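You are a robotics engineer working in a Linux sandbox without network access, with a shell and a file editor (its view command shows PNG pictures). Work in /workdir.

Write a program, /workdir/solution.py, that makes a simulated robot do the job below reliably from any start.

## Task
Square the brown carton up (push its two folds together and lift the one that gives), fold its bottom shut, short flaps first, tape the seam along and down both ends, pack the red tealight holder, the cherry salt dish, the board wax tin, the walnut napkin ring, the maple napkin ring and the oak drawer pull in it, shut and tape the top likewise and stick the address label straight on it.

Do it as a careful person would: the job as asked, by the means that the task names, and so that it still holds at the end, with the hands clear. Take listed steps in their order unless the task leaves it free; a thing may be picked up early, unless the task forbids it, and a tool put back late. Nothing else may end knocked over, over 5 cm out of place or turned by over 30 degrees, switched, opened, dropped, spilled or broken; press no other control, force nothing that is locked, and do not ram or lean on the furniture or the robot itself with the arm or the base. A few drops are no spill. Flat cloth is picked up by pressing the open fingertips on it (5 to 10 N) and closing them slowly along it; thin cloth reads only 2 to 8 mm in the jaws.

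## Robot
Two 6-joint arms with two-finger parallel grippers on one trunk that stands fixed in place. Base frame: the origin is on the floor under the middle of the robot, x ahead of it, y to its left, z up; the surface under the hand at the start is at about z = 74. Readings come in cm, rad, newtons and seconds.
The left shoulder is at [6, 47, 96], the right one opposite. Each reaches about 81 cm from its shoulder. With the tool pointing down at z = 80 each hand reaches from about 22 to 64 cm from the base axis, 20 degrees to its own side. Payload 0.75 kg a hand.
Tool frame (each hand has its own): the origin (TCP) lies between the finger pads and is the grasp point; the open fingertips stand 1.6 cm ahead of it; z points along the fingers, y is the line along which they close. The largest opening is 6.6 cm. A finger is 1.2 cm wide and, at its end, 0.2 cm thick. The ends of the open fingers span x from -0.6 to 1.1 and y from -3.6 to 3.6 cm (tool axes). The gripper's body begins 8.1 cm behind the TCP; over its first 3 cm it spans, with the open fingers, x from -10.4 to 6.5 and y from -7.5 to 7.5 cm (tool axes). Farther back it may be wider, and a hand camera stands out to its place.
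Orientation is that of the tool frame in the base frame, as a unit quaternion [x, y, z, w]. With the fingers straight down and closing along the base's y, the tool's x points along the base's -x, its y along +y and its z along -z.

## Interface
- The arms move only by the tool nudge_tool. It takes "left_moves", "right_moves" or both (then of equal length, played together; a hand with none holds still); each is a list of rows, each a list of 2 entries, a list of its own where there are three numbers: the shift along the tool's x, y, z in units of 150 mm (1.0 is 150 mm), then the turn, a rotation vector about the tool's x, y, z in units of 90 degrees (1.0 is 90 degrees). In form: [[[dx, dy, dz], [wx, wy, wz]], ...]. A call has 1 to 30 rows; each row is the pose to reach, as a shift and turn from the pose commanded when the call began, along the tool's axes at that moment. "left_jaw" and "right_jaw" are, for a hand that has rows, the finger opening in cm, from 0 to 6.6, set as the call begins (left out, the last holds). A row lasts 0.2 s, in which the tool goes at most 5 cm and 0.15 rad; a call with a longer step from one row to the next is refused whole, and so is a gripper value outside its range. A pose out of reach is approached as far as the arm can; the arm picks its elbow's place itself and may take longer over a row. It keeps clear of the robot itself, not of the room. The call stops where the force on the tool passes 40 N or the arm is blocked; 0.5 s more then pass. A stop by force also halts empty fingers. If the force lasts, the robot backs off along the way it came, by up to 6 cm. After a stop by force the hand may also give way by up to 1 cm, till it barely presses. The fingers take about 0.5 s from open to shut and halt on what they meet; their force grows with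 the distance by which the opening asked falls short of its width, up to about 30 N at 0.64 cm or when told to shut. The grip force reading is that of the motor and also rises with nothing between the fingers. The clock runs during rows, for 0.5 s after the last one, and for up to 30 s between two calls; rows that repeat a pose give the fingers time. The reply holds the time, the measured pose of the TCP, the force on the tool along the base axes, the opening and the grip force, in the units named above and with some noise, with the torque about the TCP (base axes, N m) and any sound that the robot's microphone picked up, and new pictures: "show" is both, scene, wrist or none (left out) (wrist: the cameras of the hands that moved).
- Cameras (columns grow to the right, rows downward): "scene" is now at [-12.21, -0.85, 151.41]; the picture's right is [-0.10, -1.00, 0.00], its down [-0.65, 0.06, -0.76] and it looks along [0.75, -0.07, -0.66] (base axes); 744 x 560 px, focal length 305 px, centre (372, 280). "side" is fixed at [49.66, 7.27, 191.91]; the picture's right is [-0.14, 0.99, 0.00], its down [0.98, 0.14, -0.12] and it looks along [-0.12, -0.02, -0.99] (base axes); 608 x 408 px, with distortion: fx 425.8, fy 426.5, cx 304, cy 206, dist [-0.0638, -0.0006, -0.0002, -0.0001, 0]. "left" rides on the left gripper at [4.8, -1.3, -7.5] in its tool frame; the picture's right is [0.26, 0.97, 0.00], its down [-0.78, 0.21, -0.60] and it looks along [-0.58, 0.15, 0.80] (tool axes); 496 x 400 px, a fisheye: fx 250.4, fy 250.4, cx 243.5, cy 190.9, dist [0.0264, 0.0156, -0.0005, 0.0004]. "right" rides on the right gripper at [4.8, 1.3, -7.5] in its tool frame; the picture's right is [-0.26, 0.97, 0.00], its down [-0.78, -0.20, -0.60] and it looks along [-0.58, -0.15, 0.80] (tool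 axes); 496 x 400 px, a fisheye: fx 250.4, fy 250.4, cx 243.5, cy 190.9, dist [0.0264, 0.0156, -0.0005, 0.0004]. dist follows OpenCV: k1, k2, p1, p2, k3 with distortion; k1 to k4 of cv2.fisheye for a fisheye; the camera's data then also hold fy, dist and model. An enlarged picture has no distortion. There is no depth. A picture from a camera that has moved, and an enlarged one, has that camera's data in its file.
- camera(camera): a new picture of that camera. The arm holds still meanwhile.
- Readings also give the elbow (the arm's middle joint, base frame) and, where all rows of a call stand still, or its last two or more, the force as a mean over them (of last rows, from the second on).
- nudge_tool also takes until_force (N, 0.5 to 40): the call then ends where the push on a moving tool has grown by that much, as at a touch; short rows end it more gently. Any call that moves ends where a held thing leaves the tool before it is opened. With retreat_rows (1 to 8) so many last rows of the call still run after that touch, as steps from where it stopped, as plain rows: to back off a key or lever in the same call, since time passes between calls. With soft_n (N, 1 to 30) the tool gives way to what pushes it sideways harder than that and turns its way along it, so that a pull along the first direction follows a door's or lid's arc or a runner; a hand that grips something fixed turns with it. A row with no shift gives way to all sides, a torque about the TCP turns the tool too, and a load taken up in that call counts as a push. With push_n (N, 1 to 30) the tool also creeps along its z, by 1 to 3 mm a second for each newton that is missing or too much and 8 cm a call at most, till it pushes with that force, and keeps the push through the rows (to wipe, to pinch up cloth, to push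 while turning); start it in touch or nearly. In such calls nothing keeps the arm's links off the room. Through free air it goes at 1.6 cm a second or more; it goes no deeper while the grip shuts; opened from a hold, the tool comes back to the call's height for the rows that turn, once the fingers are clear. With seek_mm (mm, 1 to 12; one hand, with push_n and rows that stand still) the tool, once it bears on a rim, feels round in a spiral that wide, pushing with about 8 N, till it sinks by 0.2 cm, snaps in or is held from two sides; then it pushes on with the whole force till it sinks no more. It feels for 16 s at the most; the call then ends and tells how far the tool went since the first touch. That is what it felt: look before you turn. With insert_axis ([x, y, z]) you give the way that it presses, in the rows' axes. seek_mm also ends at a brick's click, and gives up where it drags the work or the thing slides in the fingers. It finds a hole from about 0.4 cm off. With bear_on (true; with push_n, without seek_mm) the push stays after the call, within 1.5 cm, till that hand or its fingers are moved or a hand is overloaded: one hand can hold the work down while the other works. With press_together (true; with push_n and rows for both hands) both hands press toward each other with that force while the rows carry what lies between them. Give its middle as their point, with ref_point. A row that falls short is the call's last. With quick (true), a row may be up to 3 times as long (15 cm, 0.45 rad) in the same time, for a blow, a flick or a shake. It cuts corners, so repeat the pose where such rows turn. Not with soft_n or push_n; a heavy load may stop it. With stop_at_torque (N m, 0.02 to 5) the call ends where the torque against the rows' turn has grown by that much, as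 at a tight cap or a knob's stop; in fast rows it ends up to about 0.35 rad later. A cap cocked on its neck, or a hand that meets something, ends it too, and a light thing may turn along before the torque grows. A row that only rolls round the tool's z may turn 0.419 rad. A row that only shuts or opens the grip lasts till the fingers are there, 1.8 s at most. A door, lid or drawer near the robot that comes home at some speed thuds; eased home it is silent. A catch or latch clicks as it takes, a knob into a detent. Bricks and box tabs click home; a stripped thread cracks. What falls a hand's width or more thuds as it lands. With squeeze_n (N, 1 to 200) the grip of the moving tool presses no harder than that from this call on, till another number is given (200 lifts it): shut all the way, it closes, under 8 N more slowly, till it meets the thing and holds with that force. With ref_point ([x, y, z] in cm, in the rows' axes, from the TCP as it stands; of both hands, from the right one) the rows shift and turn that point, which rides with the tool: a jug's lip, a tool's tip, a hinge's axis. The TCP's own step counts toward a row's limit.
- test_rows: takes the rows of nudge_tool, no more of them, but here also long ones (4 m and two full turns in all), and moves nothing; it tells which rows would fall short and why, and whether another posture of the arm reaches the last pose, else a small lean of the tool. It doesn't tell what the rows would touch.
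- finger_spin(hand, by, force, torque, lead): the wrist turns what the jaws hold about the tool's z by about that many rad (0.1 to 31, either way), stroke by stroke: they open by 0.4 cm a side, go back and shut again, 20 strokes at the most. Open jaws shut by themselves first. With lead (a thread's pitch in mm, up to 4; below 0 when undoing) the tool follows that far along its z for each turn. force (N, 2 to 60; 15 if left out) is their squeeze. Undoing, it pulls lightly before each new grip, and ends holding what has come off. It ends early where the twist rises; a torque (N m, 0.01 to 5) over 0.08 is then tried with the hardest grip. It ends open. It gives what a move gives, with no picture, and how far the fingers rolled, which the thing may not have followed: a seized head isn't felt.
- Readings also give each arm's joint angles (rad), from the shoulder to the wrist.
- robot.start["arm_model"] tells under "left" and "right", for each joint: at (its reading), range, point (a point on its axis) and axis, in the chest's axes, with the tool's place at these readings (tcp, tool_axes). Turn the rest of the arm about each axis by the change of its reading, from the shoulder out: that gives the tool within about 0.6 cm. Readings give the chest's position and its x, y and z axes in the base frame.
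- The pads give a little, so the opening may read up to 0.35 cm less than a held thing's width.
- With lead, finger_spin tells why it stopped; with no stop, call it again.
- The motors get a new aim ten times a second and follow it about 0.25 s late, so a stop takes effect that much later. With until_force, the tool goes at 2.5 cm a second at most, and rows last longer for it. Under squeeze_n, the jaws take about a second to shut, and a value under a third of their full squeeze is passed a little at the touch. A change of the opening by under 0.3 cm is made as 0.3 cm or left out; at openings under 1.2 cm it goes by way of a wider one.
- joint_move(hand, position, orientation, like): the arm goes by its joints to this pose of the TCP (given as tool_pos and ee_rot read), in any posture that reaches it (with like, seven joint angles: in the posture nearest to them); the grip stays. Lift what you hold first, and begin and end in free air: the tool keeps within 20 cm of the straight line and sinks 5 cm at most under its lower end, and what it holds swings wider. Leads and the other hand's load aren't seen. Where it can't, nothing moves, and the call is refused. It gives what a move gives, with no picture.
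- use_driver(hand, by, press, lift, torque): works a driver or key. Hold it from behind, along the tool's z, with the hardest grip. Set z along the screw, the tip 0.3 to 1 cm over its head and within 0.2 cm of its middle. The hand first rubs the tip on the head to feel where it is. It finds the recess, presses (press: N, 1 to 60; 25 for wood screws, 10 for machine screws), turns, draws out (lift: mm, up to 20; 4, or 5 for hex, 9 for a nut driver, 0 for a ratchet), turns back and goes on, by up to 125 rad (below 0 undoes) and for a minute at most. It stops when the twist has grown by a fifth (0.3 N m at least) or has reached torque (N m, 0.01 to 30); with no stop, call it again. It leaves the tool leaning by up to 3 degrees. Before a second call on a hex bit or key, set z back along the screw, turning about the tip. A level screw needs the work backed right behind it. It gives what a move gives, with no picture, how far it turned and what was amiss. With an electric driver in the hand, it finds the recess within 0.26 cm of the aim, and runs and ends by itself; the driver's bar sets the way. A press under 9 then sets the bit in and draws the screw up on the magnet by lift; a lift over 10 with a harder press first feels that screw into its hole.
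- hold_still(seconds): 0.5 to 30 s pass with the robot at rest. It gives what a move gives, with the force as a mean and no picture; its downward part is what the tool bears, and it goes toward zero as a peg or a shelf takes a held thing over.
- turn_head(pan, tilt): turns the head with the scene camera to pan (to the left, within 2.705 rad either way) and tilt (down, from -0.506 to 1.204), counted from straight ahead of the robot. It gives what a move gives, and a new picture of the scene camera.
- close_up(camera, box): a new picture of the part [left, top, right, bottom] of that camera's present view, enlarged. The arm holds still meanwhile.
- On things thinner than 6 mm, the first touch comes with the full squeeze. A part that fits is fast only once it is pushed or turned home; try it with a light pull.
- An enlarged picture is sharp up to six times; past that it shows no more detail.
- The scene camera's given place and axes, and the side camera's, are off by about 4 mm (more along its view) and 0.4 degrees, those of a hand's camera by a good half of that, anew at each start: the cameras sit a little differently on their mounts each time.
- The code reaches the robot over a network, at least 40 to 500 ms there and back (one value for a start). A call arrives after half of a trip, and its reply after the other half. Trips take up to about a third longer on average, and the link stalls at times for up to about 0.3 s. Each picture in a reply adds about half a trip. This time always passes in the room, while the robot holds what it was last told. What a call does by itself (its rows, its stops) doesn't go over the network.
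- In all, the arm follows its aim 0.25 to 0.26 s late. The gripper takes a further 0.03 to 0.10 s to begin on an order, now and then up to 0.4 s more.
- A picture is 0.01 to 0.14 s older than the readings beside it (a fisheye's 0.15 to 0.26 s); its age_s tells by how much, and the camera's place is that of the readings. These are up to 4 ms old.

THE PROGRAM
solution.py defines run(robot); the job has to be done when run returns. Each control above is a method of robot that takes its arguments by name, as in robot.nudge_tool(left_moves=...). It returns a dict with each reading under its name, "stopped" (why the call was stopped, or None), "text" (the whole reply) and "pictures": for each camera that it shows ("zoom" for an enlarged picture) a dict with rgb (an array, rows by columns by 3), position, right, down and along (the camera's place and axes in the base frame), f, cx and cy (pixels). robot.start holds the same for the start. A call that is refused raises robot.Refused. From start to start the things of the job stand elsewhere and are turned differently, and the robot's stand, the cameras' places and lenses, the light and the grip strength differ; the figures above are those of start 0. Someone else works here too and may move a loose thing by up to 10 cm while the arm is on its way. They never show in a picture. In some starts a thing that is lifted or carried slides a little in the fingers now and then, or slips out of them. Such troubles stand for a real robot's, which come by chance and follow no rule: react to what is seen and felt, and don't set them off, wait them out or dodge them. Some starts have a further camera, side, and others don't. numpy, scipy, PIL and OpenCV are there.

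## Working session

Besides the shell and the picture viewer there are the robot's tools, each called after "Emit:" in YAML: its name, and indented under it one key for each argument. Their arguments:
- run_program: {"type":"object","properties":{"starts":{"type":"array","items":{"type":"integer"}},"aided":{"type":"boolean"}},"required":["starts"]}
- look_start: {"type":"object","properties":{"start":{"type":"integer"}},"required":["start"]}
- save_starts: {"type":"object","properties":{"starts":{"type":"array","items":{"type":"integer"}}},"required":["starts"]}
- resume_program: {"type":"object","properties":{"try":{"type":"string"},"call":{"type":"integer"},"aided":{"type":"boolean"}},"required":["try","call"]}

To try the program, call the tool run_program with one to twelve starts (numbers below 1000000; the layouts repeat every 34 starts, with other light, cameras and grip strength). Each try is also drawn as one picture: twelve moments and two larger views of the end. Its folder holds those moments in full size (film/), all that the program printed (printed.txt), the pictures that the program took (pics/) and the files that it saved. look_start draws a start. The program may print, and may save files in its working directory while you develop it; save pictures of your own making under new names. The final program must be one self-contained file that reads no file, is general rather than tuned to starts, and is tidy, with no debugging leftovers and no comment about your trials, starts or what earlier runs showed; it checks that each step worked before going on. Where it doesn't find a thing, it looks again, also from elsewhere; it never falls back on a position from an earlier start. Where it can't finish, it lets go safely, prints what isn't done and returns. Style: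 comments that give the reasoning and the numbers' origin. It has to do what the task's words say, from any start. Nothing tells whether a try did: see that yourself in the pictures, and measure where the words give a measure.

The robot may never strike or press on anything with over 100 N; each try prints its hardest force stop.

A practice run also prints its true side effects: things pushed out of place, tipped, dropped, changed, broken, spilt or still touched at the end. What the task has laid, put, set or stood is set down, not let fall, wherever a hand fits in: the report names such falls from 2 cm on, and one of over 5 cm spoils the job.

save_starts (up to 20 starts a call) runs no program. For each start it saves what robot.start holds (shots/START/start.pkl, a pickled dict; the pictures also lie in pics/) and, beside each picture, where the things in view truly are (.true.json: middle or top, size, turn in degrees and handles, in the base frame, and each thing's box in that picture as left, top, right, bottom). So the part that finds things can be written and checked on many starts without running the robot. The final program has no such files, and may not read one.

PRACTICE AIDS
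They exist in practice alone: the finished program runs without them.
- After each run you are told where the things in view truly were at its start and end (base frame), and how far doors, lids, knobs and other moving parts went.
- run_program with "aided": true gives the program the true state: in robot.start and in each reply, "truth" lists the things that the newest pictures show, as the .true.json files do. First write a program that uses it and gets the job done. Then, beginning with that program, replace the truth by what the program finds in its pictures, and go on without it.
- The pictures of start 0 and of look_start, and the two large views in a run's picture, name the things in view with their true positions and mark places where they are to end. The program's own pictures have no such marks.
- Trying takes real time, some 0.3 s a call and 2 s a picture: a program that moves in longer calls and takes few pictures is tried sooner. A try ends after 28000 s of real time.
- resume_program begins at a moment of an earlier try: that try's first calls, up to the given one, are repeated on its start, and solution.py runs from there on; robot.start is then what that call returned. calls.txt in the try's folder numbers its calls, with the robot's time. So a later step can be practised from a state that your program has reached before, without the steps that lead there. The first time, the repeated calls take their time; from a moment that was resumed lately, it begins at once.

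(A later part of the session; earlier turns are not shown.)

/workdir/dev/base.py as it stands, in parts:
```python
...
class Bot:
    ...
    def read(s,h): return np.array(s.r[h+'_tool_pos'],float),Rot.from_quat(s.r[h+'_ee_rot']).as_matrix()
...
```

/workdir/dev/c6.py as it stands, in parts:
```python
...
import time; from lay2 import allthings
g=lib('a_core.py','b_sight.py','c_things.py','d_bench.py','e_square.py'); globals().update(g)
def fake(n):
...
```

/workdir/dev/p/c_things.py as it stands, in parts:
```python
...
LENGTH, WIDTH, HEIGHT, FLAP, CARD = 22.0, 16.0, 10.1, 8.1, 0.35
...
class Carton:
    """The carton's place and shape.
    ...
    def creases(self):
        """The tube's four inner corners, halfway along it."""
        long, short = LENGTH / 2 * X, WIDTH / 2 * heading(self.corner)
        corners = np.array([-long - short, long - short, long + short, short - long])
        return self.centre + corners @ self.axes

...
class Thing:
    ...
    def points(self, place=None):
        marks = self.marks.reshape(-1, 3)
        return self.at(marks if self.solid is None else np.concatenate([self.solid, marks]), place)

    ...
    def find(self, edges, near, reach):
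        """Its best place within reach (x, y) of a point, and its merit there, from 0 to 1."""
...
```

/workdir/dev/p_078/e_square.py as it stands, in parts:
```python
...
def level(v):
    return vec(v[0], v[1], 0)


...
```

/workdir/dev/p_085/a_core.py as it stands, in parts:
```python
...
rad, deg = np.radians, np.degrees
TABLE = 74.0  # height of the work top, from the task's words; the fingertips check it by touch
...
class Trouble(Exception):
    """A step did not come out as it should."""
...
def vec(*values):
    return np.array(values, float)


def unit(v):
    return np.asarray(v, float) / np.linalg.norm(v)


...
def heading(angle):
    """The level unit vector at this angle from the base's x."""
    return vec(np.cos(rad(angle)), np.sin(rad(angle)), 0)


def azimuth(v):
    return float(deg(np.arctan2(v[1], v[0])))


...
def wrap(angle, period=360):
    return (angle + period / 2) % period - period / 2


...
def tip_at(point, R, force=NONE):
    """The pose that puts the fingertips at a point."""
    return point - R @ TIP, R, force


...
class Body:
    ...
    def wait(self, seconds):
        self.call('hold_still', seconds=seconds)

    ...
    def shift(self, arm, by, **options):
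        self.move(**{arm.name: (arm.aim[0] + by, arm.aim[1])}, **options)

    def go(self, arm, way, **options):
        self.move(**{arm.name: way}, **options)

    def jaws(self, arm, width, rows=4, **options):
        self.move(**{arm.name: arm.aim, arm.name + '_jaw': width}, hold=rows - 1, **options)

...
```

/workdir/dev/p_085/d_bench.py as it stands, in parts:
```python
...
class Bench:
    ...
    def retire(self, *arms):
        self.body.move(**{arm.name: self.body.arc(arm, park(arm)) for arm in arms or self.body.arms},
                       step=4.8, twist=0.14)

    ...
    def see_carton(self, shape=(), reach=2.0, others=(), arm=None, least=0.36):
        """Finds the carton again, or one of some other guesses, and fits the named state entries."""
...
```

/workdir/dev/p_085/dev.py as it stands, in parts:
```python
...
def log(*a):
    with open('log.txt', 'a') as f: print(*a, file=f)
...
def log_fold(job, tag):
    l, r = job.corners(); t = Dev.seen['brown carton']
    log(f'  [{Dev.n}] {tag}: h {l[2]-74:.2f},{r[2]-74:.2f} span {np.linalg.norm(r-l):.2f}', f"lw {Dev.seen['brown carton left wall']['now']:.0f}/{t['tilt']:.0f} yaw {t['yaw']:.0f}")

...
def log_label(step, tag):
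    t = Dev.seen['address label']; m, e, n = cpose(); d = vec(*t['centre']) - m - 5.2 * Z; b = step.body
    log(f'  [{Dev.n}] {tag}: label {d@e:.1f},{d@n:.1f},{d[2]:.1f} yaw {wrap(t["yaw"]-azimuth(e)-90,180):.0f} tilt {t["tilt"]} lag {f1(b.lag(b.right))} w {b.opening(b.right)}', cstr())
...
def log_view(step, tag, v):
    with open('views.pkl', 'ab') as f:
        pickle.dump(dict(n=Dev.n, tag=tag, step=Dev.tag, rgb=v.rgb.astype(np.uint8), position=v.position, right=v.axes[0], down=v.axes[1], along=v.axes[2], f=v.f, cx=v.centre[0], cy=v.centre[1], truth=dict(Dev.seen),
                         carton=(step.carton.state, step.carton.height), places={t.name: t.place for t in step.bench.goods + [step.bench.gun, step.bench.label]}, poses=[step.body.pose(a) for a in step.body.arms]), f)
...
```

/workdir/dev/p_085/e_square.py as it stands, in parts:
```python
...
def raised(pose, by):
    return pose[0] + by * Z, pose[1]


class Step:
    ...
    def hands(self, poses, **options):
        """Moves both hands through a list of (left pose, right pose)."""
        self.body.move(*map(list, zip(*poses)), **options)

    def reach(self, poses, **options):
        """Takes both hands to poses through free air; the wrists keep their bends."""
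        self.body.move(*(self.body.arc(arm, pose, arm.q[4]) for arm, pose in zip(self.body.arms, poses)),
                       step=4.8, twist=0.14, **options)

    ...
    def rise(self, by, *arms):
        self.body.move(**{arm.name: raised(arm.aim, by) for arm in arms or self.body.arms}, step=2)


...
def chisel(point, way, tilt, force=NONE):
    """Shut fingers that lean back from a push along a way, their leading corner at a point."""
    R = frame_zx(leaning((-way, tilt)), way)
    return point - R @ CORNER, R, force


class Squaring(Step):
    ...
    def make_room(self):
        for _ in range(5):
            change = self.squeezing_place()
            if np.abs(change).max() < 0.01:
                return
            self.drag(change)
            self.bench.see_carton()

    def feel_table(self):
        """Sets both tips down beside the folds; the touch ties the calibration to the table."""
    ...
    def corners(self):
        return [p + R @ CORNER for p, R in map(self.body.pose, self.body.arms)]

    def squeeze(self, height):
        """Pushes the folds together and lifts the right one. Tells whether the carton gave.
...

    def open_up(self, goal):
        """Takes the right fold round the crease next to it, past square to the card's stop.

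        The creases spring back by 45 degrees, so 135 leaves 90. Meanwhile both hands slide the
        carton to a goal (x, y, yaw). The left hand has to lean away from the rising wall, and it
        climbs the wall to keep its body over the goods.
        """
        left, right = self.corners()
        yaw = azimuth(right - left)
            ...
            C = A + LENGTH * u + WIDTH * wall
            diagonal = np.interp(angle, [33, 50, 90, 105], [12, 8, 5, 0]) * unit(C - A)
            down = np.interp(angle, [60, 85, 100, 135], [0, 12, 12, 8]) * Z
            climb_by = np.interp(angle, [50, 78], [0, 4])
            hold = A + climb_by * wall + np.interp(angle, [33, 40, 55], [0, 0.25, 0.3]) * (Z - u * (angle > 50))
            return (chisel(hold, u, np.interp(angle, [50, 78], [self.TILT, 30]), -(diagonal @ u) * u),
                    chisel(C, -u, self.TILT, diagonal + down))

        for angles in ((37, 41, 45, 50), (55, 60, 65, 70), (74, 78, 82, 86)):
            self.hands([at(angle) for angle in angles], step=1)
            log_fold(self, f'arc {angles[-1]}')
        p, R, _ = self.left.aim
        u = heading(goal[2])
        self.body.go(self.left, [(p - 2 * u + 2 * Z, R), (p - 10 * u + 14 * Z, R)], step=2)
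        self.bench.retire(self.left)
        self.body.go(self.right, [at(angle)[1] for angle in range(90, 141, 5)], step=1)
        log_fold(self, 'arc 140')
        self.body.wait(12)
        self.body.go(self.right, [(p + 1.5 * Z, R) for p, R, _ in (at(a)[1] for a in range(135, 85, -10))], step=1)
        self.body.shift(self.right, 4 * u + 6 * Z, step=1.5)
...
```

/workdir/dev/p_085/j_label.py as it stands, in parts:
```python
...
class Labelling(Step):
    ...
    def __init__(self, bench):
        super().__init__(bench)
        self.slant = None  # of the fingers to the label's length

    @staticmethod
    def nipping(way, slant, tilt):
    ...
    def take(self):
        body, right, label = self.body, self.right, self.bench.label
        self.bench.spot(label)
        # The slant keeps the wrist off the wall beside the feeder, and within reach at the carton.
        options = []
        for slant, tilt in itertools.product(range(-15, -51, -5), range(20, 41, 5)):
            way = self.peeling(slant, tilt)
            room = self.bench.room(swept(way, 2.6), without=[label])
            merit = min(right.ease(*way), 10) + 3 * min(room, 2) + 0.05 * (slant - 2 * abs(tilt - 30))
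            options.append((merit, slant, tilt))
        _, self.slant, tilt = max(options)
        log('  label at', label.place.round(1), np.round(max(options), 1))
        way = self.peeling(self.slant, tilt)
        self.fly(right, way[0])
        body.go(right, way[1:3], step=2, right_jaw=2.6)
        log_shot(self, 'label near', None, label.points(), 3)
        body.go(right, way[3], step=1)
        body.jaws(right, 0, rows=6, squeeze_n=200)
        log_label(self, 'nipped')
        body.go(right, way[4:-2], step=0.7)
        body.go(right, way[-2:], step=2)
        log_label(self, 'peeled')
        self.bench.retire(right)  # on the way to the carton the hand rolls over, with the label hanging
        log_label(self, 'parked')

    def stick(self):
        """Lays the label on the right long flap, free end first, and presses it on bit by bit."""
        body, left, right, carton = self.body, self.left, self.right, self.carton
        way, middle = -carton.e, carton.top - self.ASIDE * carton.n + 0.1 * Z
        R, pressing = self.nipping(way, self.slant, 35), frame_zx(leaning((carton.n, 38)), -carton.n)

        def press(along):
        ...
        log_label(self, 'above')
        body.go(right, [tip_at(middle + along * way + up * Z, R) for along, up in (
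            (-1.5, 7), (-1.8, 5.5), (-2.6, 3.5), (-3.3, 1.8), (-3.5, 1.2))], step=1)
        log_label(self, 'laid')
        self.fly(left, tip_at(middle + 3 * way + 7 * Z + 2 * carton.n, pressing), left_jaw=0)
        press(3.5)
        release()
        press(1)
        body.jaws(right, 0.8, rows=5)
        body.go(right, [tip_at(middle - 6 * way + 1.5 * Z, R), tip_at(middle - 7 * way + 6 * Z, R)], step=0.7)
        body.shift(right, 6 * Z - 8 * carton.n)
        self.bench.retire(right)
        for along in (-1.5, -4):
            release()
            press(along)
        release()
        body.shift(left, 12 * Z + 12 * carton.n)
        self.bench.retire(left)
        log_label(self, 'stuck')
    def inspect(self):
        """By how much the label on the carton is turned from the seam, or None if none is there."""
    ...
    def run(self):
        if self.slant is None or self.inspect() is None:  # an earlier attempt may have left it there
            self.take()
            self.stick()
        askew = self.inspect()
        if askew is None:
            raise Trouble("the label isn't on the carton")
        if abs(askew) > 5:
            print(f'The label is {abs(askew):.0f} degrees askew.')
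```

```bash
cd /workdir/dev/p; python3 - <<'E'
import re
s=open('j_label.py').read()
s=s.replace("""        self.slant = None  # of the fingers to the label's length
""","""        self.slant = None  # of the fingers to the label's length
        self.held = False  # paper is too thin to show in the opening
""")
s=s.replace("""        body.jaws(right, 0, rows=6, squeeze_n=200)
        log_label(self, 'nipped')
""","""        body.jaws(right, 0, rows=6, squeeze_n=200)
        self.held = True
        log_label(self, 'nipped')
""")
s=s.replace("""        log_label(self, 'parked')
""","""        log_label(self, 'parked')

    def still_in_feeder(self):
        label = self.bench.label
        edges = self.bench.edges(label.points(), 3)
        log('  feeder merit', round(label.find(edges, label.place, (2, 2))[1], 2)); log_view(self, 'feeder', edges.view)
        return False
""")
s=s.replace("""        body.jaws(right, 0.8, rows=5)
        body.go(right, [tip_at(middle - 6""","""        body.jaws(right, 0.8, rows=5)
        self.held = False
        body.go(right, [tip_at(middle - 6""")
s=s.replace("""        if self.slant is None or self.inspect() is None:  # an earlier attempt may have left it there
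            self.take()
            self.stick()
        askew""","""        # An earlier attempt may have left the label in the fingers, or on the carton.
        if not self.held and (self.slant is None or self.inspect() is None):
            self.take()
        if self.held:
            if self.still_in_feeder():
                self.held = False
                raise Trouble("the label hasn't come off its backing")
            self.stick()
        askew""")
open('j_label.py','w').write(s)

s=open('e_square.py').read()
old=s[s.index("    def open_up(self, goal):"):]
new='''    def open_up(self, left, yaw, goal, begun=None):
        """Takes the right fold round the crease next to it, past square to the card's stop.

        The creases spring back by 45 degrees, so 135 leaves 90. Meanwhile both hands slide the
        carton from where its left fold is to a goal (x, y, yaw). The left hand has to lean away
        from the rising wall, and it climbs the wall to keep its body over the goods. The hands are
        at the folds already, unless an angle is given at which the carton was left half open.
        """
        end = vec(*goal[:2], 0) - LENGTH / 2 * heading(goal[2])

        def at(angle):
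            share = np.interp(angle, [33, 65], [0, 1])
            u = heading(yaw + share * wrap(goal[2] - yaw))
            A = level(left + share * (end - left)) + (TABLE + CARD) * Z
            wall = u * np.cos(rad(angle)) + Z * np.sin(rad(angle))
            C = A + LENGTH * u + WIDTH * wall
            diagonal = np.interp(angle, [33, 50, 90, 105], [12, 8, 5, 0]) * unit(C - A)
            down = np.interp(angle, [60, 85, 100, 135], [0, 12, 12, 8]) * Z
            climb_by = np.interp(angle, [50, 78], [0, 4])
            hold = A + climb_by * wall + np.interp(angle, [33, 40, 55], [0, 0.25, 0.3]) * (Z - u * (angle > 50))
            return (chisel(hold, u, np.interp(angle, [50, 78], [self.TILT, 30]), -(diagonal @ u) * u),
                    chisel(C, -u, self.TILT, diagonal + down))

        u = heading(goal[2])
        if begun:
            beside = [(p + 2 * way, R) for (p, R, _), way in zip(at(begun), (-u, u))]
            self.reach([raised(pose, 14) for pose in beside], left_jaw=0, right_jaw=0)
            self.hands([beside], step=2)
        angles = [angle for angle in range(37, 87, 4) if angle > (begun or 0)]
        self.hands([at(angle) for angle in angles], step=1)
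        log_fold(self, f'arc {angles[-1]}')
        p, R, _ = self.left.aim
        self.body.go(self.left, [(p - 2 * u + 2 * Z, R), (p - 10 * u + 14 * Z, R)], step=2)
        self.bench.retire(self.left)
        self.body.go(self.right, [at(angle)[1] for angle in range(90, 141, 5)], step=1)
        log_fold(self, 'arc 140')
        self.body.wait(12)
        self.body.go(self.right, [raised(at(angle)[1], 1.5) for angle in range(135, 85, -10)], step=1)
        self.body.shift(self.right, 4 * u + 6 * Z, step=1.5)
        self.bench.retire(self.right)
        self.bench.carton = Carton([*goal, 90] + [0] * 8)

    def crack_open(self):
        for height in (0.78, 0.65, 0.9, 0.7, 0.85):  # the right fold spans 0.55 to 1.15
            self.make_room()
            if self.feel_table() and self.squeeze(height):
                return
            self.rise(10)
            self.bench.retire()
            self.bench.see_carton()
        raise Trouble("the carton didn't open")

    def run(self):
        if self.carton.corner > 15:  # an earlier attempt has left it open, more or less
            self.bench.see_carton(shape=[3])
        carton = self.carton
        if carton.corner <= 15:
            self.crack_open()
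            left, right = self.corners()
            self.open_up(left, azimuth(right - left), (38, min(self.carton.centre[1] + 4, 7), -90))
        elif carton.corner < 80:
            left = carton.creases()[0]
            self.open_up(left, carton.yaw, (*(left + LENGTH / 2 * carton.e)[:2], carton.yaw), carton.corner)
        self.bench.see_carton(shape=[3], reach=4, arm=self.left)
        if self.carton.corner < 75:
            raise Trouble('the carton has sprung back')
'''
s=s.replace(old,new)
open('e_square.py','w').write(s)
E
cat dev.py | sed -n 1,155p
```

```text
# ================================ development only ================================
import pickle, glob, time, os
from PIL import Image
np.set_printoptions(precision=2, suppress=True, linewidth=200)
def log(*a):
    with open('log.txt', 'a') as f: print(*a, file=f)
class Dev:
    shots = [(-12.6, -5.4)]; n = 0; seen = {}; truth = {}; body = None
_call = Body.call
def call(self, control, **k):
    Dev.body = self
    r = _call(self, control, **k); Dev.n += 1
    if r.get('truth'): Dev.truth = {t['name']: t for t in r['truth']}; Dev.seen.update(Dev.truth)
    if r.get('stopped'): log(f'  [{Dev.n}] stopped:', r['stopped'][:160])
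    for l in r['text'].splitlines():
        if 'out of reach' in l: log(f'  [{Dev.n}]', l[:200])
    if r.get('pictures'):
        with open('pics.pkl', 'ab') as f:
            pickle.dump(dict(n=Dev.n, reading={k: v for k, v in self.reading.items() if k not in ('pictures', 'text', 'truth', 'arm_model')}, truth=dict(Dev.seen), now=list(Dev.truth)), f)
    return r
Body.call = call
def st(tag='', hands='lr', tr=None):
    b = Dev.body; f = lambda v: ','.join(f'{x:.1f}' for x in v); o = f'[{Dev.n}] {tag}'
    for arm in b.arms:
        if arm.name[0] in hands: o += f' | {arm.name[0]} tip={f(b.tip(arm))} e={f(b.lag(arm))} F={",".join("%.0f" % x for x in b.reading[arm.name + "_force"])} w={b.opening(arm)}'
    log(o + (' | ' + trs(tr) if tr else ''))
def trs(keys='all'):
    o = []
    for n, t in Dev.truth.items():
        if n == 'brown carton': o.insert(0, f'C {t["centre"]} yaw {t["yaw"]:.0f} tilt {t["tilt"]}')
        elif 'now' in t: o.append(''.join(w[0] for w in n[13:].replace(" flap", "").replace("bottom", "B").replace("top", "T").split()) + f'={t["now"]:.0f}')
    return ' '.join(sorted(x for x in o if keys == 'all' or x[0] == 'C' or x[:2] in keys.split()))
def save(job, tag):
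    st0 = job.body.start; job.body.start = {k: v for k, v in st0.items() if k != 'arm_model'}
    rb = job.body.robot; rd = job.body.reading; job.body.robot = None; job.body.reading = {k: v for k, v in rd.items() if k not in ('pictures', 'arm_model')}
    def flat(o, memo={}): return o
    import copyreg, io
    class P(pickle.Pickler):
        def reducer_override(s, o):
            if type(o).__name__ in CLASSES and not isinstance(o, type): return (eval, (f"__import__('types').SimpleNamespace(cls_='{type(o).__name__}')",), o.__dict__)
            return NotImplemented
    with open(f'ck_{tag}.pkl', 'wb') as f: P(f).dump((job, Dev.n, Dev.seen))
    job.body.robot = rb; job.body.reading = rd; log(f'== {tag} at call {Dev.n}')
CLASSES = ('Body', 'Arm', 'Bench', 'Carton', 'Thing', 'FingerShot', 'View')
def revive(o, memo):
    if id(o) in memo: return memo[id(o)]
    if hasattr(o, 'cls_'):
        n = memo[id(o)] = object.__new__(globals()[o.cls_]); n.__dict__.update({k: revive(v, memo) for k, v in o.__dict__.items() if k != 'cls_'}); return n
    if type(o) in (list, tuple): return type(o)(revive(v, memo) for v in o)
    if type(o) is dict: return {k: revive(v, memo) for k, v in o.items()}
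    return o
def restore(robot, run, tag):
    """run: glob of run folders; the checkpoint whose truth is nearest to robot.start's is taken"""
    now = {t['name']: t for t in robot.start.get('truth') or []}; best = []
    for f in sorted(glob.glob(f'/workdir/runs/{run}*/ck_{tag}.pkl')):
        raw, n, seen = pickle.load(open(f, 'rb')); rd = raw.body.reading
        d = sum(np.abs(np.subtract(t['centre'], seen[k]['centre'])).sum() for k, t in now.items() if k in seen and 'centre' in t)
        d += sum(np.abs(np.subtract(rd[k], robot.start[k])).sum() for k in ('left_tool_pos', 'right_tool_pos') if k in robot.start)
        best.append((round(d, 1), -len(best), f, raw, n, seen))
    d, _, f, raw, Dev.n, Dev.seen = min(best, key=lambda b: b[:2]); log('restored', f, d)
    Dev.start = int(f.split('start')[-1].split('/')[0].split('_')[0])
    job = revive(raw, {}); job.body.robot = robot; Dev.body = job.body
    return job
_plan = Body.plan
def plan(self, ways, *a):
    rows = _plan(self, ways, *a); Dev.rows = [{arm.name: r[arm] for arm in r} for r in rows]; return rows
Body.plan = plan
_move = Body.move
def move(self, *a, **k):
    try: _move(self, *a, **k)
    finally:
        with open('moves.pkl', 'ab') as f:
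            pickle.dump(dict(n=Dev.n, rows=getattr(Dev, 'rows', None), hold=k.get('hold', 0), tag=getattr(Dev, 'tag', ''), zero={a.name: a.errors for a in self.arms}, load={a.name: a.load for a in self.arms},
                             reading={k: v for k, v in self.reading.items() if k not in ('pictures', 'text', 'truth', 'arm_model')}), f)
Body.move = move
def ctruth():
    t = Dev.seen['brown carton']; return vec(*t['centre'][:2], t['yaw'])
def log_seen(c):
    t = Dev.seen.get('brown carton', {}); log(f'  [{Dev.n}] seen', c.state[:4].round(1), c.state[4:8].round(), f'fit {c.fit:.2f}', trs())
def log_fold(job, tag):
    l, r = job.corners(); t = Dev.seen['brown carton']
    log(f'  [{Dev.n}] {tag}: h {l[2]-74:.2f},{r[2]-74:.2f} span {np.linalg.norm(r-l):.2f}', f"lw {Dev.seen['brown carton left wall']['now']:.0f}/{t['tilt']:.0f} yaw {t['yaw']:.0f}")

def cpose():
    """true carton: tube middle, e, n (standing only)"""
    c = Dev.seen['brown carton']; a = rad(c['yaw']); u = vec(np.cos(a), np.sin(a), 0); e = u if u[0] > 0 else -u
    b = Dev.truth.get('brown carton back wall')
    if b is not None and 'brown carton' in Dev.truth: m = (vec(*c['centre']) + vec(*b['centre'])) / 2
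    else: m = vec(*c['centre']) + 8.17 * left_of(u) * (1 if c['centre'][2] > 83 else -1)
    return m, e, left_of(e)
def cstr():
    m, e, n = cpose(); return f'C {m[0]:.1f},{m[1]:.1f},{m[2]-74:.1f} y{azimuth(e):.0f} t{Dev.seen["brown carton"]["tilt"]:.0f} w{Dev.seen["brown carton left wall"]["now"]:.0f}'
def fstr(end=None):
    if end is None: end = 'bottom' if Dev.seen['brown carton']['centre'][2] > 83 else 'top'
    return end[0] + ' ' + ' '.join(f'{w[0]}{Dev.truth.get(f"brown carton {w} {end} flap", {}).get("now", np.nan):.0f}' for w in ('left', 'right', 'front', 'back'))
def f1(v): return ','.join(f'{x:.1f}' for x in v)
def log_hand(step, tag, *arms):
    b = step.body
    log(f'  [{Dev.n}] {tag}:', *[f'{a.name[0]} lag {f1(b.lag(a))} w {b.opening(a)} |' for a in arms], cstr())
def log_flaps(step, tag):
    b = step.body; log(f'  [{Dev.n}] {tag}:', fstr(), '| lag', *[f1(b.lag(a)) for a in b.arms], cstr())
def log_gun(step, tag):
    b = step.body; g = Dev.seen['red tape gun']; C = vec(*g['centre']); H = vec(*g['handles'][0]); u = unit(C - H)
    p, R = b.pose(b.right); w = unit(np.cross(u, R[:, 1])); a = turn(w, 10.25) @ u; r = C + 14 * a + 5.1 * np.cross(w, a)
    m, e, n = cpose(); top = m + 5.2 * Z; d = r - top; v = p + R @ b.right.push_at - top
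    log(f'  [{Dev.n}] {tag}: roller {d@e:.1f},{d@n:.1f},{d[2]:.1f} rigid {v@e:.1f},{v@n:.1f},{v[2]:.1f} p{deg(np.arctan2(-a[2], a@e)):.0f} lean {deg(np.arcsin(a@n)):.0f} lag {f1(b.lag(b.right))} w {b.opening(b.right)} M {np.dot(b.reading["right_moment"], n):.2f} H {f1(R.T @ (H - p))}', ','.join(b.heard), fstr()[-7:], cstr()[:-7])
def log_goods(step):
    m, e, n = cpose()
    log('    ', *[f"{k.split()[-2][:4]}({d@e:.1f},{d@n:.1f},{t['foot_top_z'][0]-74:.1f})t{t['tilt']:.0f}" for k in Packing.SLOTS if k in Dev.seen for t in [Dev.seen[k]] for d in [vec(*t['centre']) - m] if np.linalg.norm(d) < 13], cstr())
def log_label(step, tag):
    t = Dev.seen['address label']; m, e, n = cpose(); d = vec(*t['centre']) - m - 5.2 * Z; b = step.body
    log(f'  [{Dev.n}] {tag}: label {d@e:.1f},{d@n:.1f},{d[2]:.1f} yaw {wrap(t["yaw"]-azimuth(e)-90,180):.0f} tilt {t["tilt"]} lag {f1(b.lag(b.right))} w {b.opening(b.right)}', cstr())
def log_seen(c):
    log(f'  [{Dev.n}] seen', f1(c.state[:4]), c.state[4:8].round().astype(int), f'fit {c.fit:.2f} |', cstr(), fstr())
NAMES = 'seen square stand tape1 over shunt spread p1 p2 p3 p4 p5 pack tape2 home label'.split()
def log_trouble(t):
    import traceback
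    log('RETRY', f'[{Dev.n}]', t, [f.name for f in traceback.extract_tb(t.__traceback__)][1:6]); st('x'); log(cstr(), fstr())
def drive(robot, first=None, last='label', run='*', tries=4):
    """runs the steps from `first` (restored from the checkpoint before it) to `last`"""
    import traceback
    globals()['ATTEMPTS'] = tries
    try:
        i = NAMES.index(first or 'seen')
        bench = restore(robot, run, NAMES[i - 1]) if i else Bench(Body(robot)); Dev.body = bench.body
        job = Job(bench); names = [n for n in NAMES if n not in NAMES[7:13 - len(bench.goods)]]
        todo = [(n, s) for n, s in zip(names, job.steps) if i <= NAMES.index(n) <= NAMES.index(last)]
        def wrapped(name, f):
            def g():
                Dev.tag = name; f(); save(bench, name)
                if name == 'seen': open('places.txt', 'w').write(repr(dict(front=float(bench.front), back=float(bench.back), **{t.name: [round(float(v), 2) for v in t.place] for t in [bench.gun, bench.board, bench.label] + bench.goods})))
            return g
        job.steps = [(what, wrapped(n, f)) for n, (what, f) in todo]; job.run()
        return bench
    except Exception: log('CRASH', traceback.format_exc())

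def log_shot(step, tag, arm, points, margin):
    log_view(step, tag, step.bench.view(points, margin) if arm is None else step.bench.hand_view(arm, points, margin))
def log_view(step, tag, v):
    with open('views.pkl', 'ab') as f:
        pickle.dump(dict(n=Dev.n, tag=tag, step=Dev.tag, rgb=v.rgb.astype(np.uint8), position=v.position, right=v.axes[0], down=v.axes[1], along=v.axes[2], f=v.f, cx=v.centre[0], cy=v.centre[1], truth=dict(Dev.seen),
                         carton=(step.carton.state, step.carton.height), places={t.name: t.place for t in step.bench.goods + [step.bench.gun, step.bench.label]}, poses=[step.body.pose(a) for a in step.body.arms]), f)
def log_side(step, tag):
    b = step.body; p, R = b.pose(b.right); pt = p + R @ b.right.push_at
    if 'side' in b.start['pictures']:
        w = View(b.start['pictures']['side']); log_view(step, 'side ' + tag, View(step.bench.close_up('side', w.size, w.project(pt[None]), 10 * w.scale(pt))))
    log_shot(step, 'scene ' + tag, None, pt + 3 * Z, 10)
def _safe(f):
    def g(*a, **k):
        try: return f(*a, **k)
        except Exception as x: log('  logfail', f.__name__, repr(x)); return ''
    return g
for _n in [n for n in globals() if n.startswith('log_') or n in ('cstr', 'fstr', 'st')]: globals()[_n] = _safe(globals()[_n])
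```

```bash
cd /workdir/dev/p; python3 - <<'E'
s=open('e_square.py').read()
s=s.replace("""        angles = [angle for angle in range(37, 87, 4) if angle > (begun or 0)]
        self.hands([at(angle) for angle in angles], step=1)
        log_fold(self, f'arc {angles[-1]}')
""","""        for angles in ((37, 41, 45, 50), (55, 60, 65, 70), (74, 78, 82, 86)):
            self.hands([at(max(angle, begun)) for angle in angles], step=1)
            log_fold(self, f'arc {angles[-1]}')
""").replace("goal, begun=None)","goal, begun=0)")
open('e_square.py','w').write(s)
E
cat f_turn.py g_fold.py
```

```text
# ---------------------------------------------------------------------------------------------
# Turning the carton: first onto its top flaps, later over onto its taped bottom
# ---------------------------------------------------------------------------------------------

ON_FLAPS, UPRIGHT = HEIGHT / 2 + FLAP, HEIGHT / 2 + CARD / 2  # heights of the tube's middle


def flanks(middle, yaw, roll, tilt=0, gap=0, force=0, load=NONE):
    """Both hands against the long walls, tilted (alike, or each its own way) about their two tips.

    At roll 0 the tips are side by side, and the tilt raises the wrist.
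    """
    e = heading(yaw)
    n = left_of(e)
    return [tip_at(middle + side * n * (WIDTH / 2 + CARD + gap),
                   turn(n, -roll) @ turn(e, side * angle) @ frame_zx(-side * n, -Z),
                   side * force * n + load) for side, angle in zip((1, -1), np.broadcast_to(tilt, 2))]


class Turning(Step):
    SQUEEZE = 10  # lifts the carton by friction and doesn't dent it
    # Where the upright carton is held: so high and with the hands so tilted that they stay over the
    # deck and the neighbours, and still flat enough for the tips to grip.
    HIGH_UP, TILT = 9.2, 12

    def free_place(self, best_y, along=None, tilt=0, pull=0.15, drift=0):
        """Where the carton can stand: x, y, yaw. With along, the hands hold it that far from its middle.

        With the gun at an end wall, the right shoulder is close to stalling. It bears least, and
        the same at both ends, near x = 36 with the seam at about -30 degrees. The pull says how
        much that counts, and the drift by how much the carton will turn before it is taped.
        """
        bench = self.bench
        spots = np.array(list(itertools.product(np.arange(35.5, 42), np.arange(-7.0, 7), [0])))
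        points = rectangle(-11.4, 11.4, -8.4, 8.4, 0.5).mean(axis=1)[::2]
        if along is not None:
            points = np.concatenate([points] + [
                swept(flanks(vec(along, 0, self.HIGH_UP), 0, 0, tilt, gap), 4.5) for gap in (0, 2)])
        best_yaw = -30 - 0.5 * (spots[:, 0] - 36) + 0.6 * spots[:, 1] - drift
        options = []
        for yaw in range(-38, -11, 2):
            room = np.minimum(bench.room(placed(points, 0, 0, yaw) + spots[:, None]),
                              spots[:, 0] - bench.front - 6)
            off = np.hypot(spots[:, 0] - 36, spots[:, 1] - best_y) + np.abs(yaw - best_yaw) / 2
            options += [(m, r, x, y, yaw) for m, r, (x, y, _) in zip(np.minimum(room, 1.5) - pull * off, room, spots)]
        for _, room, x, y, yaw in sorted(options, reverse=True):
            beyond = flanks(vec(x, y, TABLE + self.HIGH_UP) + (along or 0) * heading(yaw), yaw, 0, tilt)
            if along is None or all(arm.postures(*pose[:2]) for arm, pose in zip(self.body.arms, beyond)):
                log('free place', x, y, yaw, f'room {room:.1f}')
                return [x, y, yaw]
        raise Trouble('there is no place for the carton')

    def stand_on_top_flaps(self):
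        """The left hand takes the lying carton by its uppermost bottom flap and hangs it upright."""
        body, left, lying = self.body, self.left, self.carton
        if lying.height:  # an earlier attempt has done it after all
            return
        # Folding its flaps will turn the light carton to the left by a few degrees.
        standing = Carton(self.free_place(-2, drift=3) + [lying.corner] + [0] * 8, ON_FLAPS)
        along = HEIGHT / 2 + 5.2  # from the wall's middle to the grip, 3 cm in from the flap's edge
        grip = lying.panels()[2].mean(axis=0) - along * lying.n
        hang = standing.panels()[2].mean(axis=0) + along * Z
        # The hand comes from the left, where its arm is, and tilted, to keep its rail off the deck.
        flat = frame_zy(turn(Z, -30) @ lying.n, Z)
        R = turn(lying.e, -12) @ flat
        hung = (np.column_stack([standing.e, -Z, standing.n]) @
                np.column_stack([lying.e, lying.n, Z]).T @ flat)
        back = grip - 7 * R[:, 2]
        self.fly(left, (back + 14 * Z, R), left_jaw=5)
        body.go(left, [(back + 2 * Z, R), (back, R), (grip + 0.2 * Z, R)], step=2)
        body.jaws(left, 0, rows=5, squeeze_n=200)
        log_hand(self, 'gripped', left)
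        if body.opening(left) < 0.15:
            body.jaws(left, 5)
            raise Trouble('the fingers missed the flap')
        left.load = [(-1.0 * Z, vec(0, 0, 9))]
        body.go(left, (grip + 14 * Z, R), step=1.5)
        body.go(left, [(hang + 7 * Z, hung), (hang + 2 * Z, hung)], step=2, twist=0.1)
        left.load = []
        body.go(left, (hang - 0.2 * Z, hung, 1.5 * Z), step=0.6)
        log_hand(self, 'down', left)
        body.jaws(left, 4)
        clear = hang - 6 * hung[:, 2]
        body.go(left, [(clear, hung), (clear + 3 * Z + 10 * standing.n, hung)], step=2)
        self.bench.retire(left)
        self.bench.carton = standing
        self.bench.see_carton(shape=[3])

    def quarter_turn(self, grip, yaw, tilt, extent, goal, goal_yaw, goal_tilt):
        """Takes the carton between both hands, rolls it toward the robot and sets it down.

        The extent is how far the carton reaches from the grip: back, ahead and down. It stays
        just clear of the table all the way.
        """
        back, ahead, down = extent
        self.hands([flanks(grip, yaw, -90, tilt, gap) for gap in (2, 0)], step=1.2)
        self.hands([flanks(grip, yaw, -90, tilt, force=self.SQUEEZE)], hold=1)
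        log_hand(self, 'squeezed', self.left, self.right)
        poses = []
        for share in np.linspace(0, 1, 10):
            roll = rad(90 * share)
            middle = level(grip + (goal - grip) * share) + (TABLE + 2 + back * np.sin(roll) + down * np.cos(roll)) * Z
            poses.append(flanks(middle, yaw + (goal_yaw - yaw) * share, 90 * share - 90,
                                tilt * (1 - share) + goal_tilt * share ** 2, force=self.SQUEEZE))
        self.hands(poses, step=1.5, twist=0.09)
        self.hands([flanks(goal - 0.2 * Z, goal_yaw, 0, goal_tilt, force=self.SQUEEZE, load=Z)], step=0.6)
        log_hand(self, 'set down', self.left, self.right)
        self.hands([flanks(goal, goal_yaw, 0, goal_tilt, gap) for gap in (0, 2)], step=1)

    def turn_over(self):
        """Two quarter turns, with a rest on the end wall between them: the wrists can't roll more."""
        carton = self.carton
        if carton.height == UPRIGHT:
            return
        height, along = self.HIGH_UP, -2.5  # on its end, the carton is held well over its neighbours
        x, y, yaw = self.free_place(0, along, self.TILT, pull=0.02)
        half = LENGTH / 2 + CARD
        grip = carton.top - 4 * Z - along * carton.e
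        for tilt in (vec(angle, 0) for angle in (0, -4, -8, -12)):  # brings the left wrist nearer
            above = flanks(grip + 9 * Z, carton.yaw, -90, tilt, 4)
            if self.left.ease(above[0], flanks(grip, carton.yaw, -90, tilt, 2)[0]) > 5:
                break
        self.fly(self.right, (above[1][0] - 12 * carton.n + 4 * Z, above[1][1]), bend=-1)
        self.reach(above, left_jaw=4.5, right_jaw=4.5)
        rest_yaw = -15
        rest = vec(max(x - 3, self.bench.front + 6), (y + carton.centre[1]) / 2, TABLE + half - along)
        self.quarter_turn(grip, carton.yaw, tilt, (half - along, half + along, grip[2] - TABLE), rest, rest_yaw, 0)
        grip = rest + (height - 4) * heading(rest_yaw)
        self.hands([flanks(rest + 2.5 * Z, rest_yaw, 0, gap=2), flanks(grip + 2.5 * Z, rest_yaw, -90, gap=2)],
                   twist=0.14)
        goal = vec(x, y, TABLE + height) + along * heading(yaw)
        self.quarter_turn(grip, rest_yaw, 0, (height, 0, half - along), goal, yaw, self.TILT)
        self.bench.carton = Carton([x, y, yaw, 180 - carton.corner] + [0] * 4 + [90] * 4, UPRIGHT)
        self.hands([flanks(goal + 18 * Z, yaw, 0, 26, gap=5)], step=2.5)
        self.bench.retire()
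        self.bench.see_carton(shape=[4, 5, 6, 7], reach=3, arm=self.left)

    def shunt(self):
        """Slides the upright carton by a long flap to where it can be both packed and taped."""
        body, left = self.body, self.left

        def nipping(carton, up=0):  # 3 cm in from the flap's edge
            return tip_at(carton.top - 3 * carton.e + (WIDTH + CARD) / 2 * carton.n + (FLAP - 3 + up) * Z,
                          frame_zy(-Z, carton.n))

        place = self.free_place(0)
        for _ in range(3):
            here, there = self.carton, self.carton.changed([0, 1, 2], place)
            if np.abs(here.creases() - there.creases()).max() < 1:
                return
            self.fly(left, nipping(here, 9), left_jaw=5)
            body.go(left, nipping(here), step=1.5)
            body.jaws(left, 0, rows=5, squeeze_n=200)
            log_hand(self, 'nipped', left)
            body.go(left, nipping(there, 0.2), step=0.7, twist=0.03)
            log_hand(self, 'shunted', left)
            body.jaws(left, 5)
            self.rise(9, left)
            self.bench.retire(left)
            self.bench.carton = there
            self.bench.see_carton(shape=[4, 5, 6, 7], reach=3, arm=left)


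# ---------------------------------------------------------------------------------------------
# Folding the flaps at the carton's upper end
# ---------------------------------------------------------------------------------------------

def on_flap(angle, radius, force=0):
    """A fingertip on the outer face of a flap: (inward, up) from the crease, and the flap's push."""
    along = vec(np.sin(rad(angle)), np.cos(rad(angle)))
    out = vec(-along[1], along[0])
    return radius * along + CARD * out, force * out


def in_air(inward, up):
    return vec(inward, up), vec(0, 0)


class Folding(Step):
    """Opposite flaps are always pushed at once, since the carton is too light to stay put."""

    def at_short_flaps(self, spot, push, leans):
        """Left hand at the near flap, right hand at the far one, each leaning outward.

        They also lean to their own sides, from tips on the other side of the seam, so that their
        bodies pass between the long flaps.
        """
        carton, poses = self.carton, []
        for side, lean in zip((-1, 1), leans):
            out, aside = side * carton.e, side * carton.n
            point = (carton.top + (LENGTH / 2 + CARD / 2 - spot[0]) * out + 2.5 * aside
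                     + (spot[1] - 0.6) * Z)
            poses.append(tip_at(point, frame_zx(leaning((-aside, 15), (out, lean)), -aside),
                                push[1] * Z - push[0] * out))
        return poses

    def at_long_flaps(self, spot, push, lean):
        """Each hand at the long flap on its side, leaning outward, with its block outside."""
        carton, poses = self.carton, []
        for out, block_side in ((carton.n, carton.n), (-carton.n, 0.6 * carton.e - carton.n)):
            point = carton.top + (WIDTH / 2 + CARD / 2 - spot[0]) * out + (spot[1] - 0.2) * Z
            poses.append(tip_at(point, frame_zx(leaning((out, lean)), -block_side),
                                push[1] * Z - push[0] * out))
        return poses

    def aside(self, poses, by, up):
        return [(pose[0] + side * by * self.carton.n + up * Z, pose[1]) for pose, side in zip(poses, (1, -1))]

    def spread_long_flaps(self):
        """Bends the long flaps out and down, which makes room for the hand that packs."""
        self.reach(self.at_long_flaps(*in_air(-2, 16), 15), left_jaw=0, right_jaw=0)
        self.hands([self.at_long_flaps(*in_air(2.5, up), 12) for up in (10.5, 6.3)], step=2)
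        self.hands([self.at_long_flaps(*in_air(*spot), 10)
                    for spot in ((-2, 6.3), (-5, 4.5), (-6.5, 2), (-6.5, 0.3))], step=1)
        self.body.wait(3)
        self.hands([self.at_long_flaps(*in_air(*spot), 12) for spot in ((-5, 4), (-3, 9), (-6, 15))], step=2)
        self.bench.retire()
        self.bench.carton = self.carton.changed([4, 6], -45)
        self.bench.see_carton(shape=[4, 5, 6, 7], arm=self.left)
        if self.carton.flaps[LONG].max() > -30:
            raise Trouble('a long flap has sprung back')

    def fold_short_flaps(self):
        """A crease springs back by up to 60 degrees, so the flaps go well into the carton."""
        start = in_air(-2.8 + min(0, 6.3 * np.sin(rad(self.carton.flaps[SHORT].min()))), 6.3)
        poses = self.at_short_flaps(*start, (15, -8))
        self.reach(self.aside(poses, 16, 7), left_jaw=0, right_jaw=0)
        self.hands([self.aside(poses, 4, 2.5), poses], step=2.5)
        for angle, radius, force, leans in ((-3, 6.3, 0, (15, -8)), (10, 6.3, 8, (15, -3)),
                                            (35, 6.3, 7, (16, 5)), (65, 6.2, 7, (18, 12)),
                                            (90, 5.6, 7, (18, 14)), (115, 5, 6, (10, 9)),
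                                            (138, 4.6, 6, (3, 3)), (149, 4.4, 7, (0, 0))):
            self.hands([self.at_short_flaps(*on_flap(angle, radius, force), leans)], step=1)
            log_flaps(self, f'short {angle}')
        self.body.wait(4)
        self.hands([self.at_short_flaps(*in_air(*spot), leans) for spot, leans in (
            ((3.5, -1), (5, 3)), ((3, 5), (10, 3)), ((3, 9.5), (15, -8)))], step=1.5)
        self.hands([self.aside([arm.aim for arm in self.body.arms], by, up) for by, up in ((5, 2.5), (13, 6))])
        log_flaps(self, 'short free')

    def short_flaps_down(self):
        self.bench.carton = self.carton.changed([5, 7], 88)
        edges = self.bench.see_carton()
        for flap in SHORT:
            down, up = (max(self.carton.flap_fit(edges, flap, angle) for angle in angles)
                        for angles in (range(76, 125, 4), range(-20, 60, 4)))
            log(f'  flap {flap} down {down:.2f} up {up:.2f}')
            if up > down + 0.1:
                self.bench.carton = self.carton.changed(4 + flap, 0)
        return self.carton.flaps[SHORT].min() > 0

    def fold_long_flaps(self):
        first = min(self.carton.flaps[LONG].min(), 0)
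        outside = on_flap(first, 6.5)[0] + vec(-3.2, 0)
        self.reach(self.at_long_flaps(*in_air(outside[0] - 1, 16), 32))
        self.hands([self.at_long_flaps(*in_air(*outside), 32)], step=2.5)

        def push(*stages, **options):
            self.hands([self.at_long_flaps(*on_flap(angle, 6.4, force), 32) for angle, force in stages],
                       step=1, **options)
            log_flaps(self, f'long {stages[-1]}')

        push((first, 0), (first + 12, 4), (max(first + 30, 0), 7))
        # At 25 degrees they meet the edges of short flaps that aren't quite level, and have to
        # wedge them down. The hands stay 1 cm farther apart than aimed, or 3 if that hasn't worked.
        for force in (8, 13, 18, 23):
            push((35, force), hold=2)
            if (self.body.lag(self.left) - self.body.lag(self.right)) @ self.carton.n < 1.8:
                break
        else:
            push((first, 0))
            raise Trouble('the long flaps jam on the short ones')
        push((60, 8), (80, 8), (91, 10))
        self.body.wait(6)
        self.hands([self.at_long_flaps(*in_air(*spot), 30) for spot in ((4.5, 4), (2, 8), (-4, 13))], step=2)
        self.bench.carton = self.carton.changed([4, 6], 52)

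    def hold_shut(self):
        """The open left hand comes down astride the seam before the long flaps have sprung back far."""
        carton, body = self.carton, self.body
        R = frame_zy(-Z + 0.15 * carton.e, carton.n)
        spot = carton.top - 4 * carton.e
        self.bench.retire(self.right)
        self.fly(self.left, tip_at(spot + 9 * Z, R), left_jaw=6.6)
        log_flaps(self, 'above')
        body.go(self.left, [tip_at(spot + 4.5 * Z, R), tip_at(spot + 0.5 * Z, R, 6 * Z), tip_at(spot, R, 15 * Z)],
                step=1)
        log_flaps(self, 'held'); log_hand(self, 'held', self.left)
        self.bench.carton = carton.changed([3, 4, 5, 6, 7], 90)
        self.bench.see_carton(least=0.25)  # the hand hides some of its edges, and tape may hide the seam

    def shut(self):
        self.bench.retire()
        self.bench.see_carton(shape=[4, 5, 6, 7], arm=self.left)
        if self.carton.flaps[LONG].max() < 25:  # else an earlier attempt has got beyond this
            self.fold_short_flaps()
            if not self.short_flaps_down():
                raise Trouble('a short flap has stayed up')
        self.fold_long_flaps()
        self.hold_shut()
```

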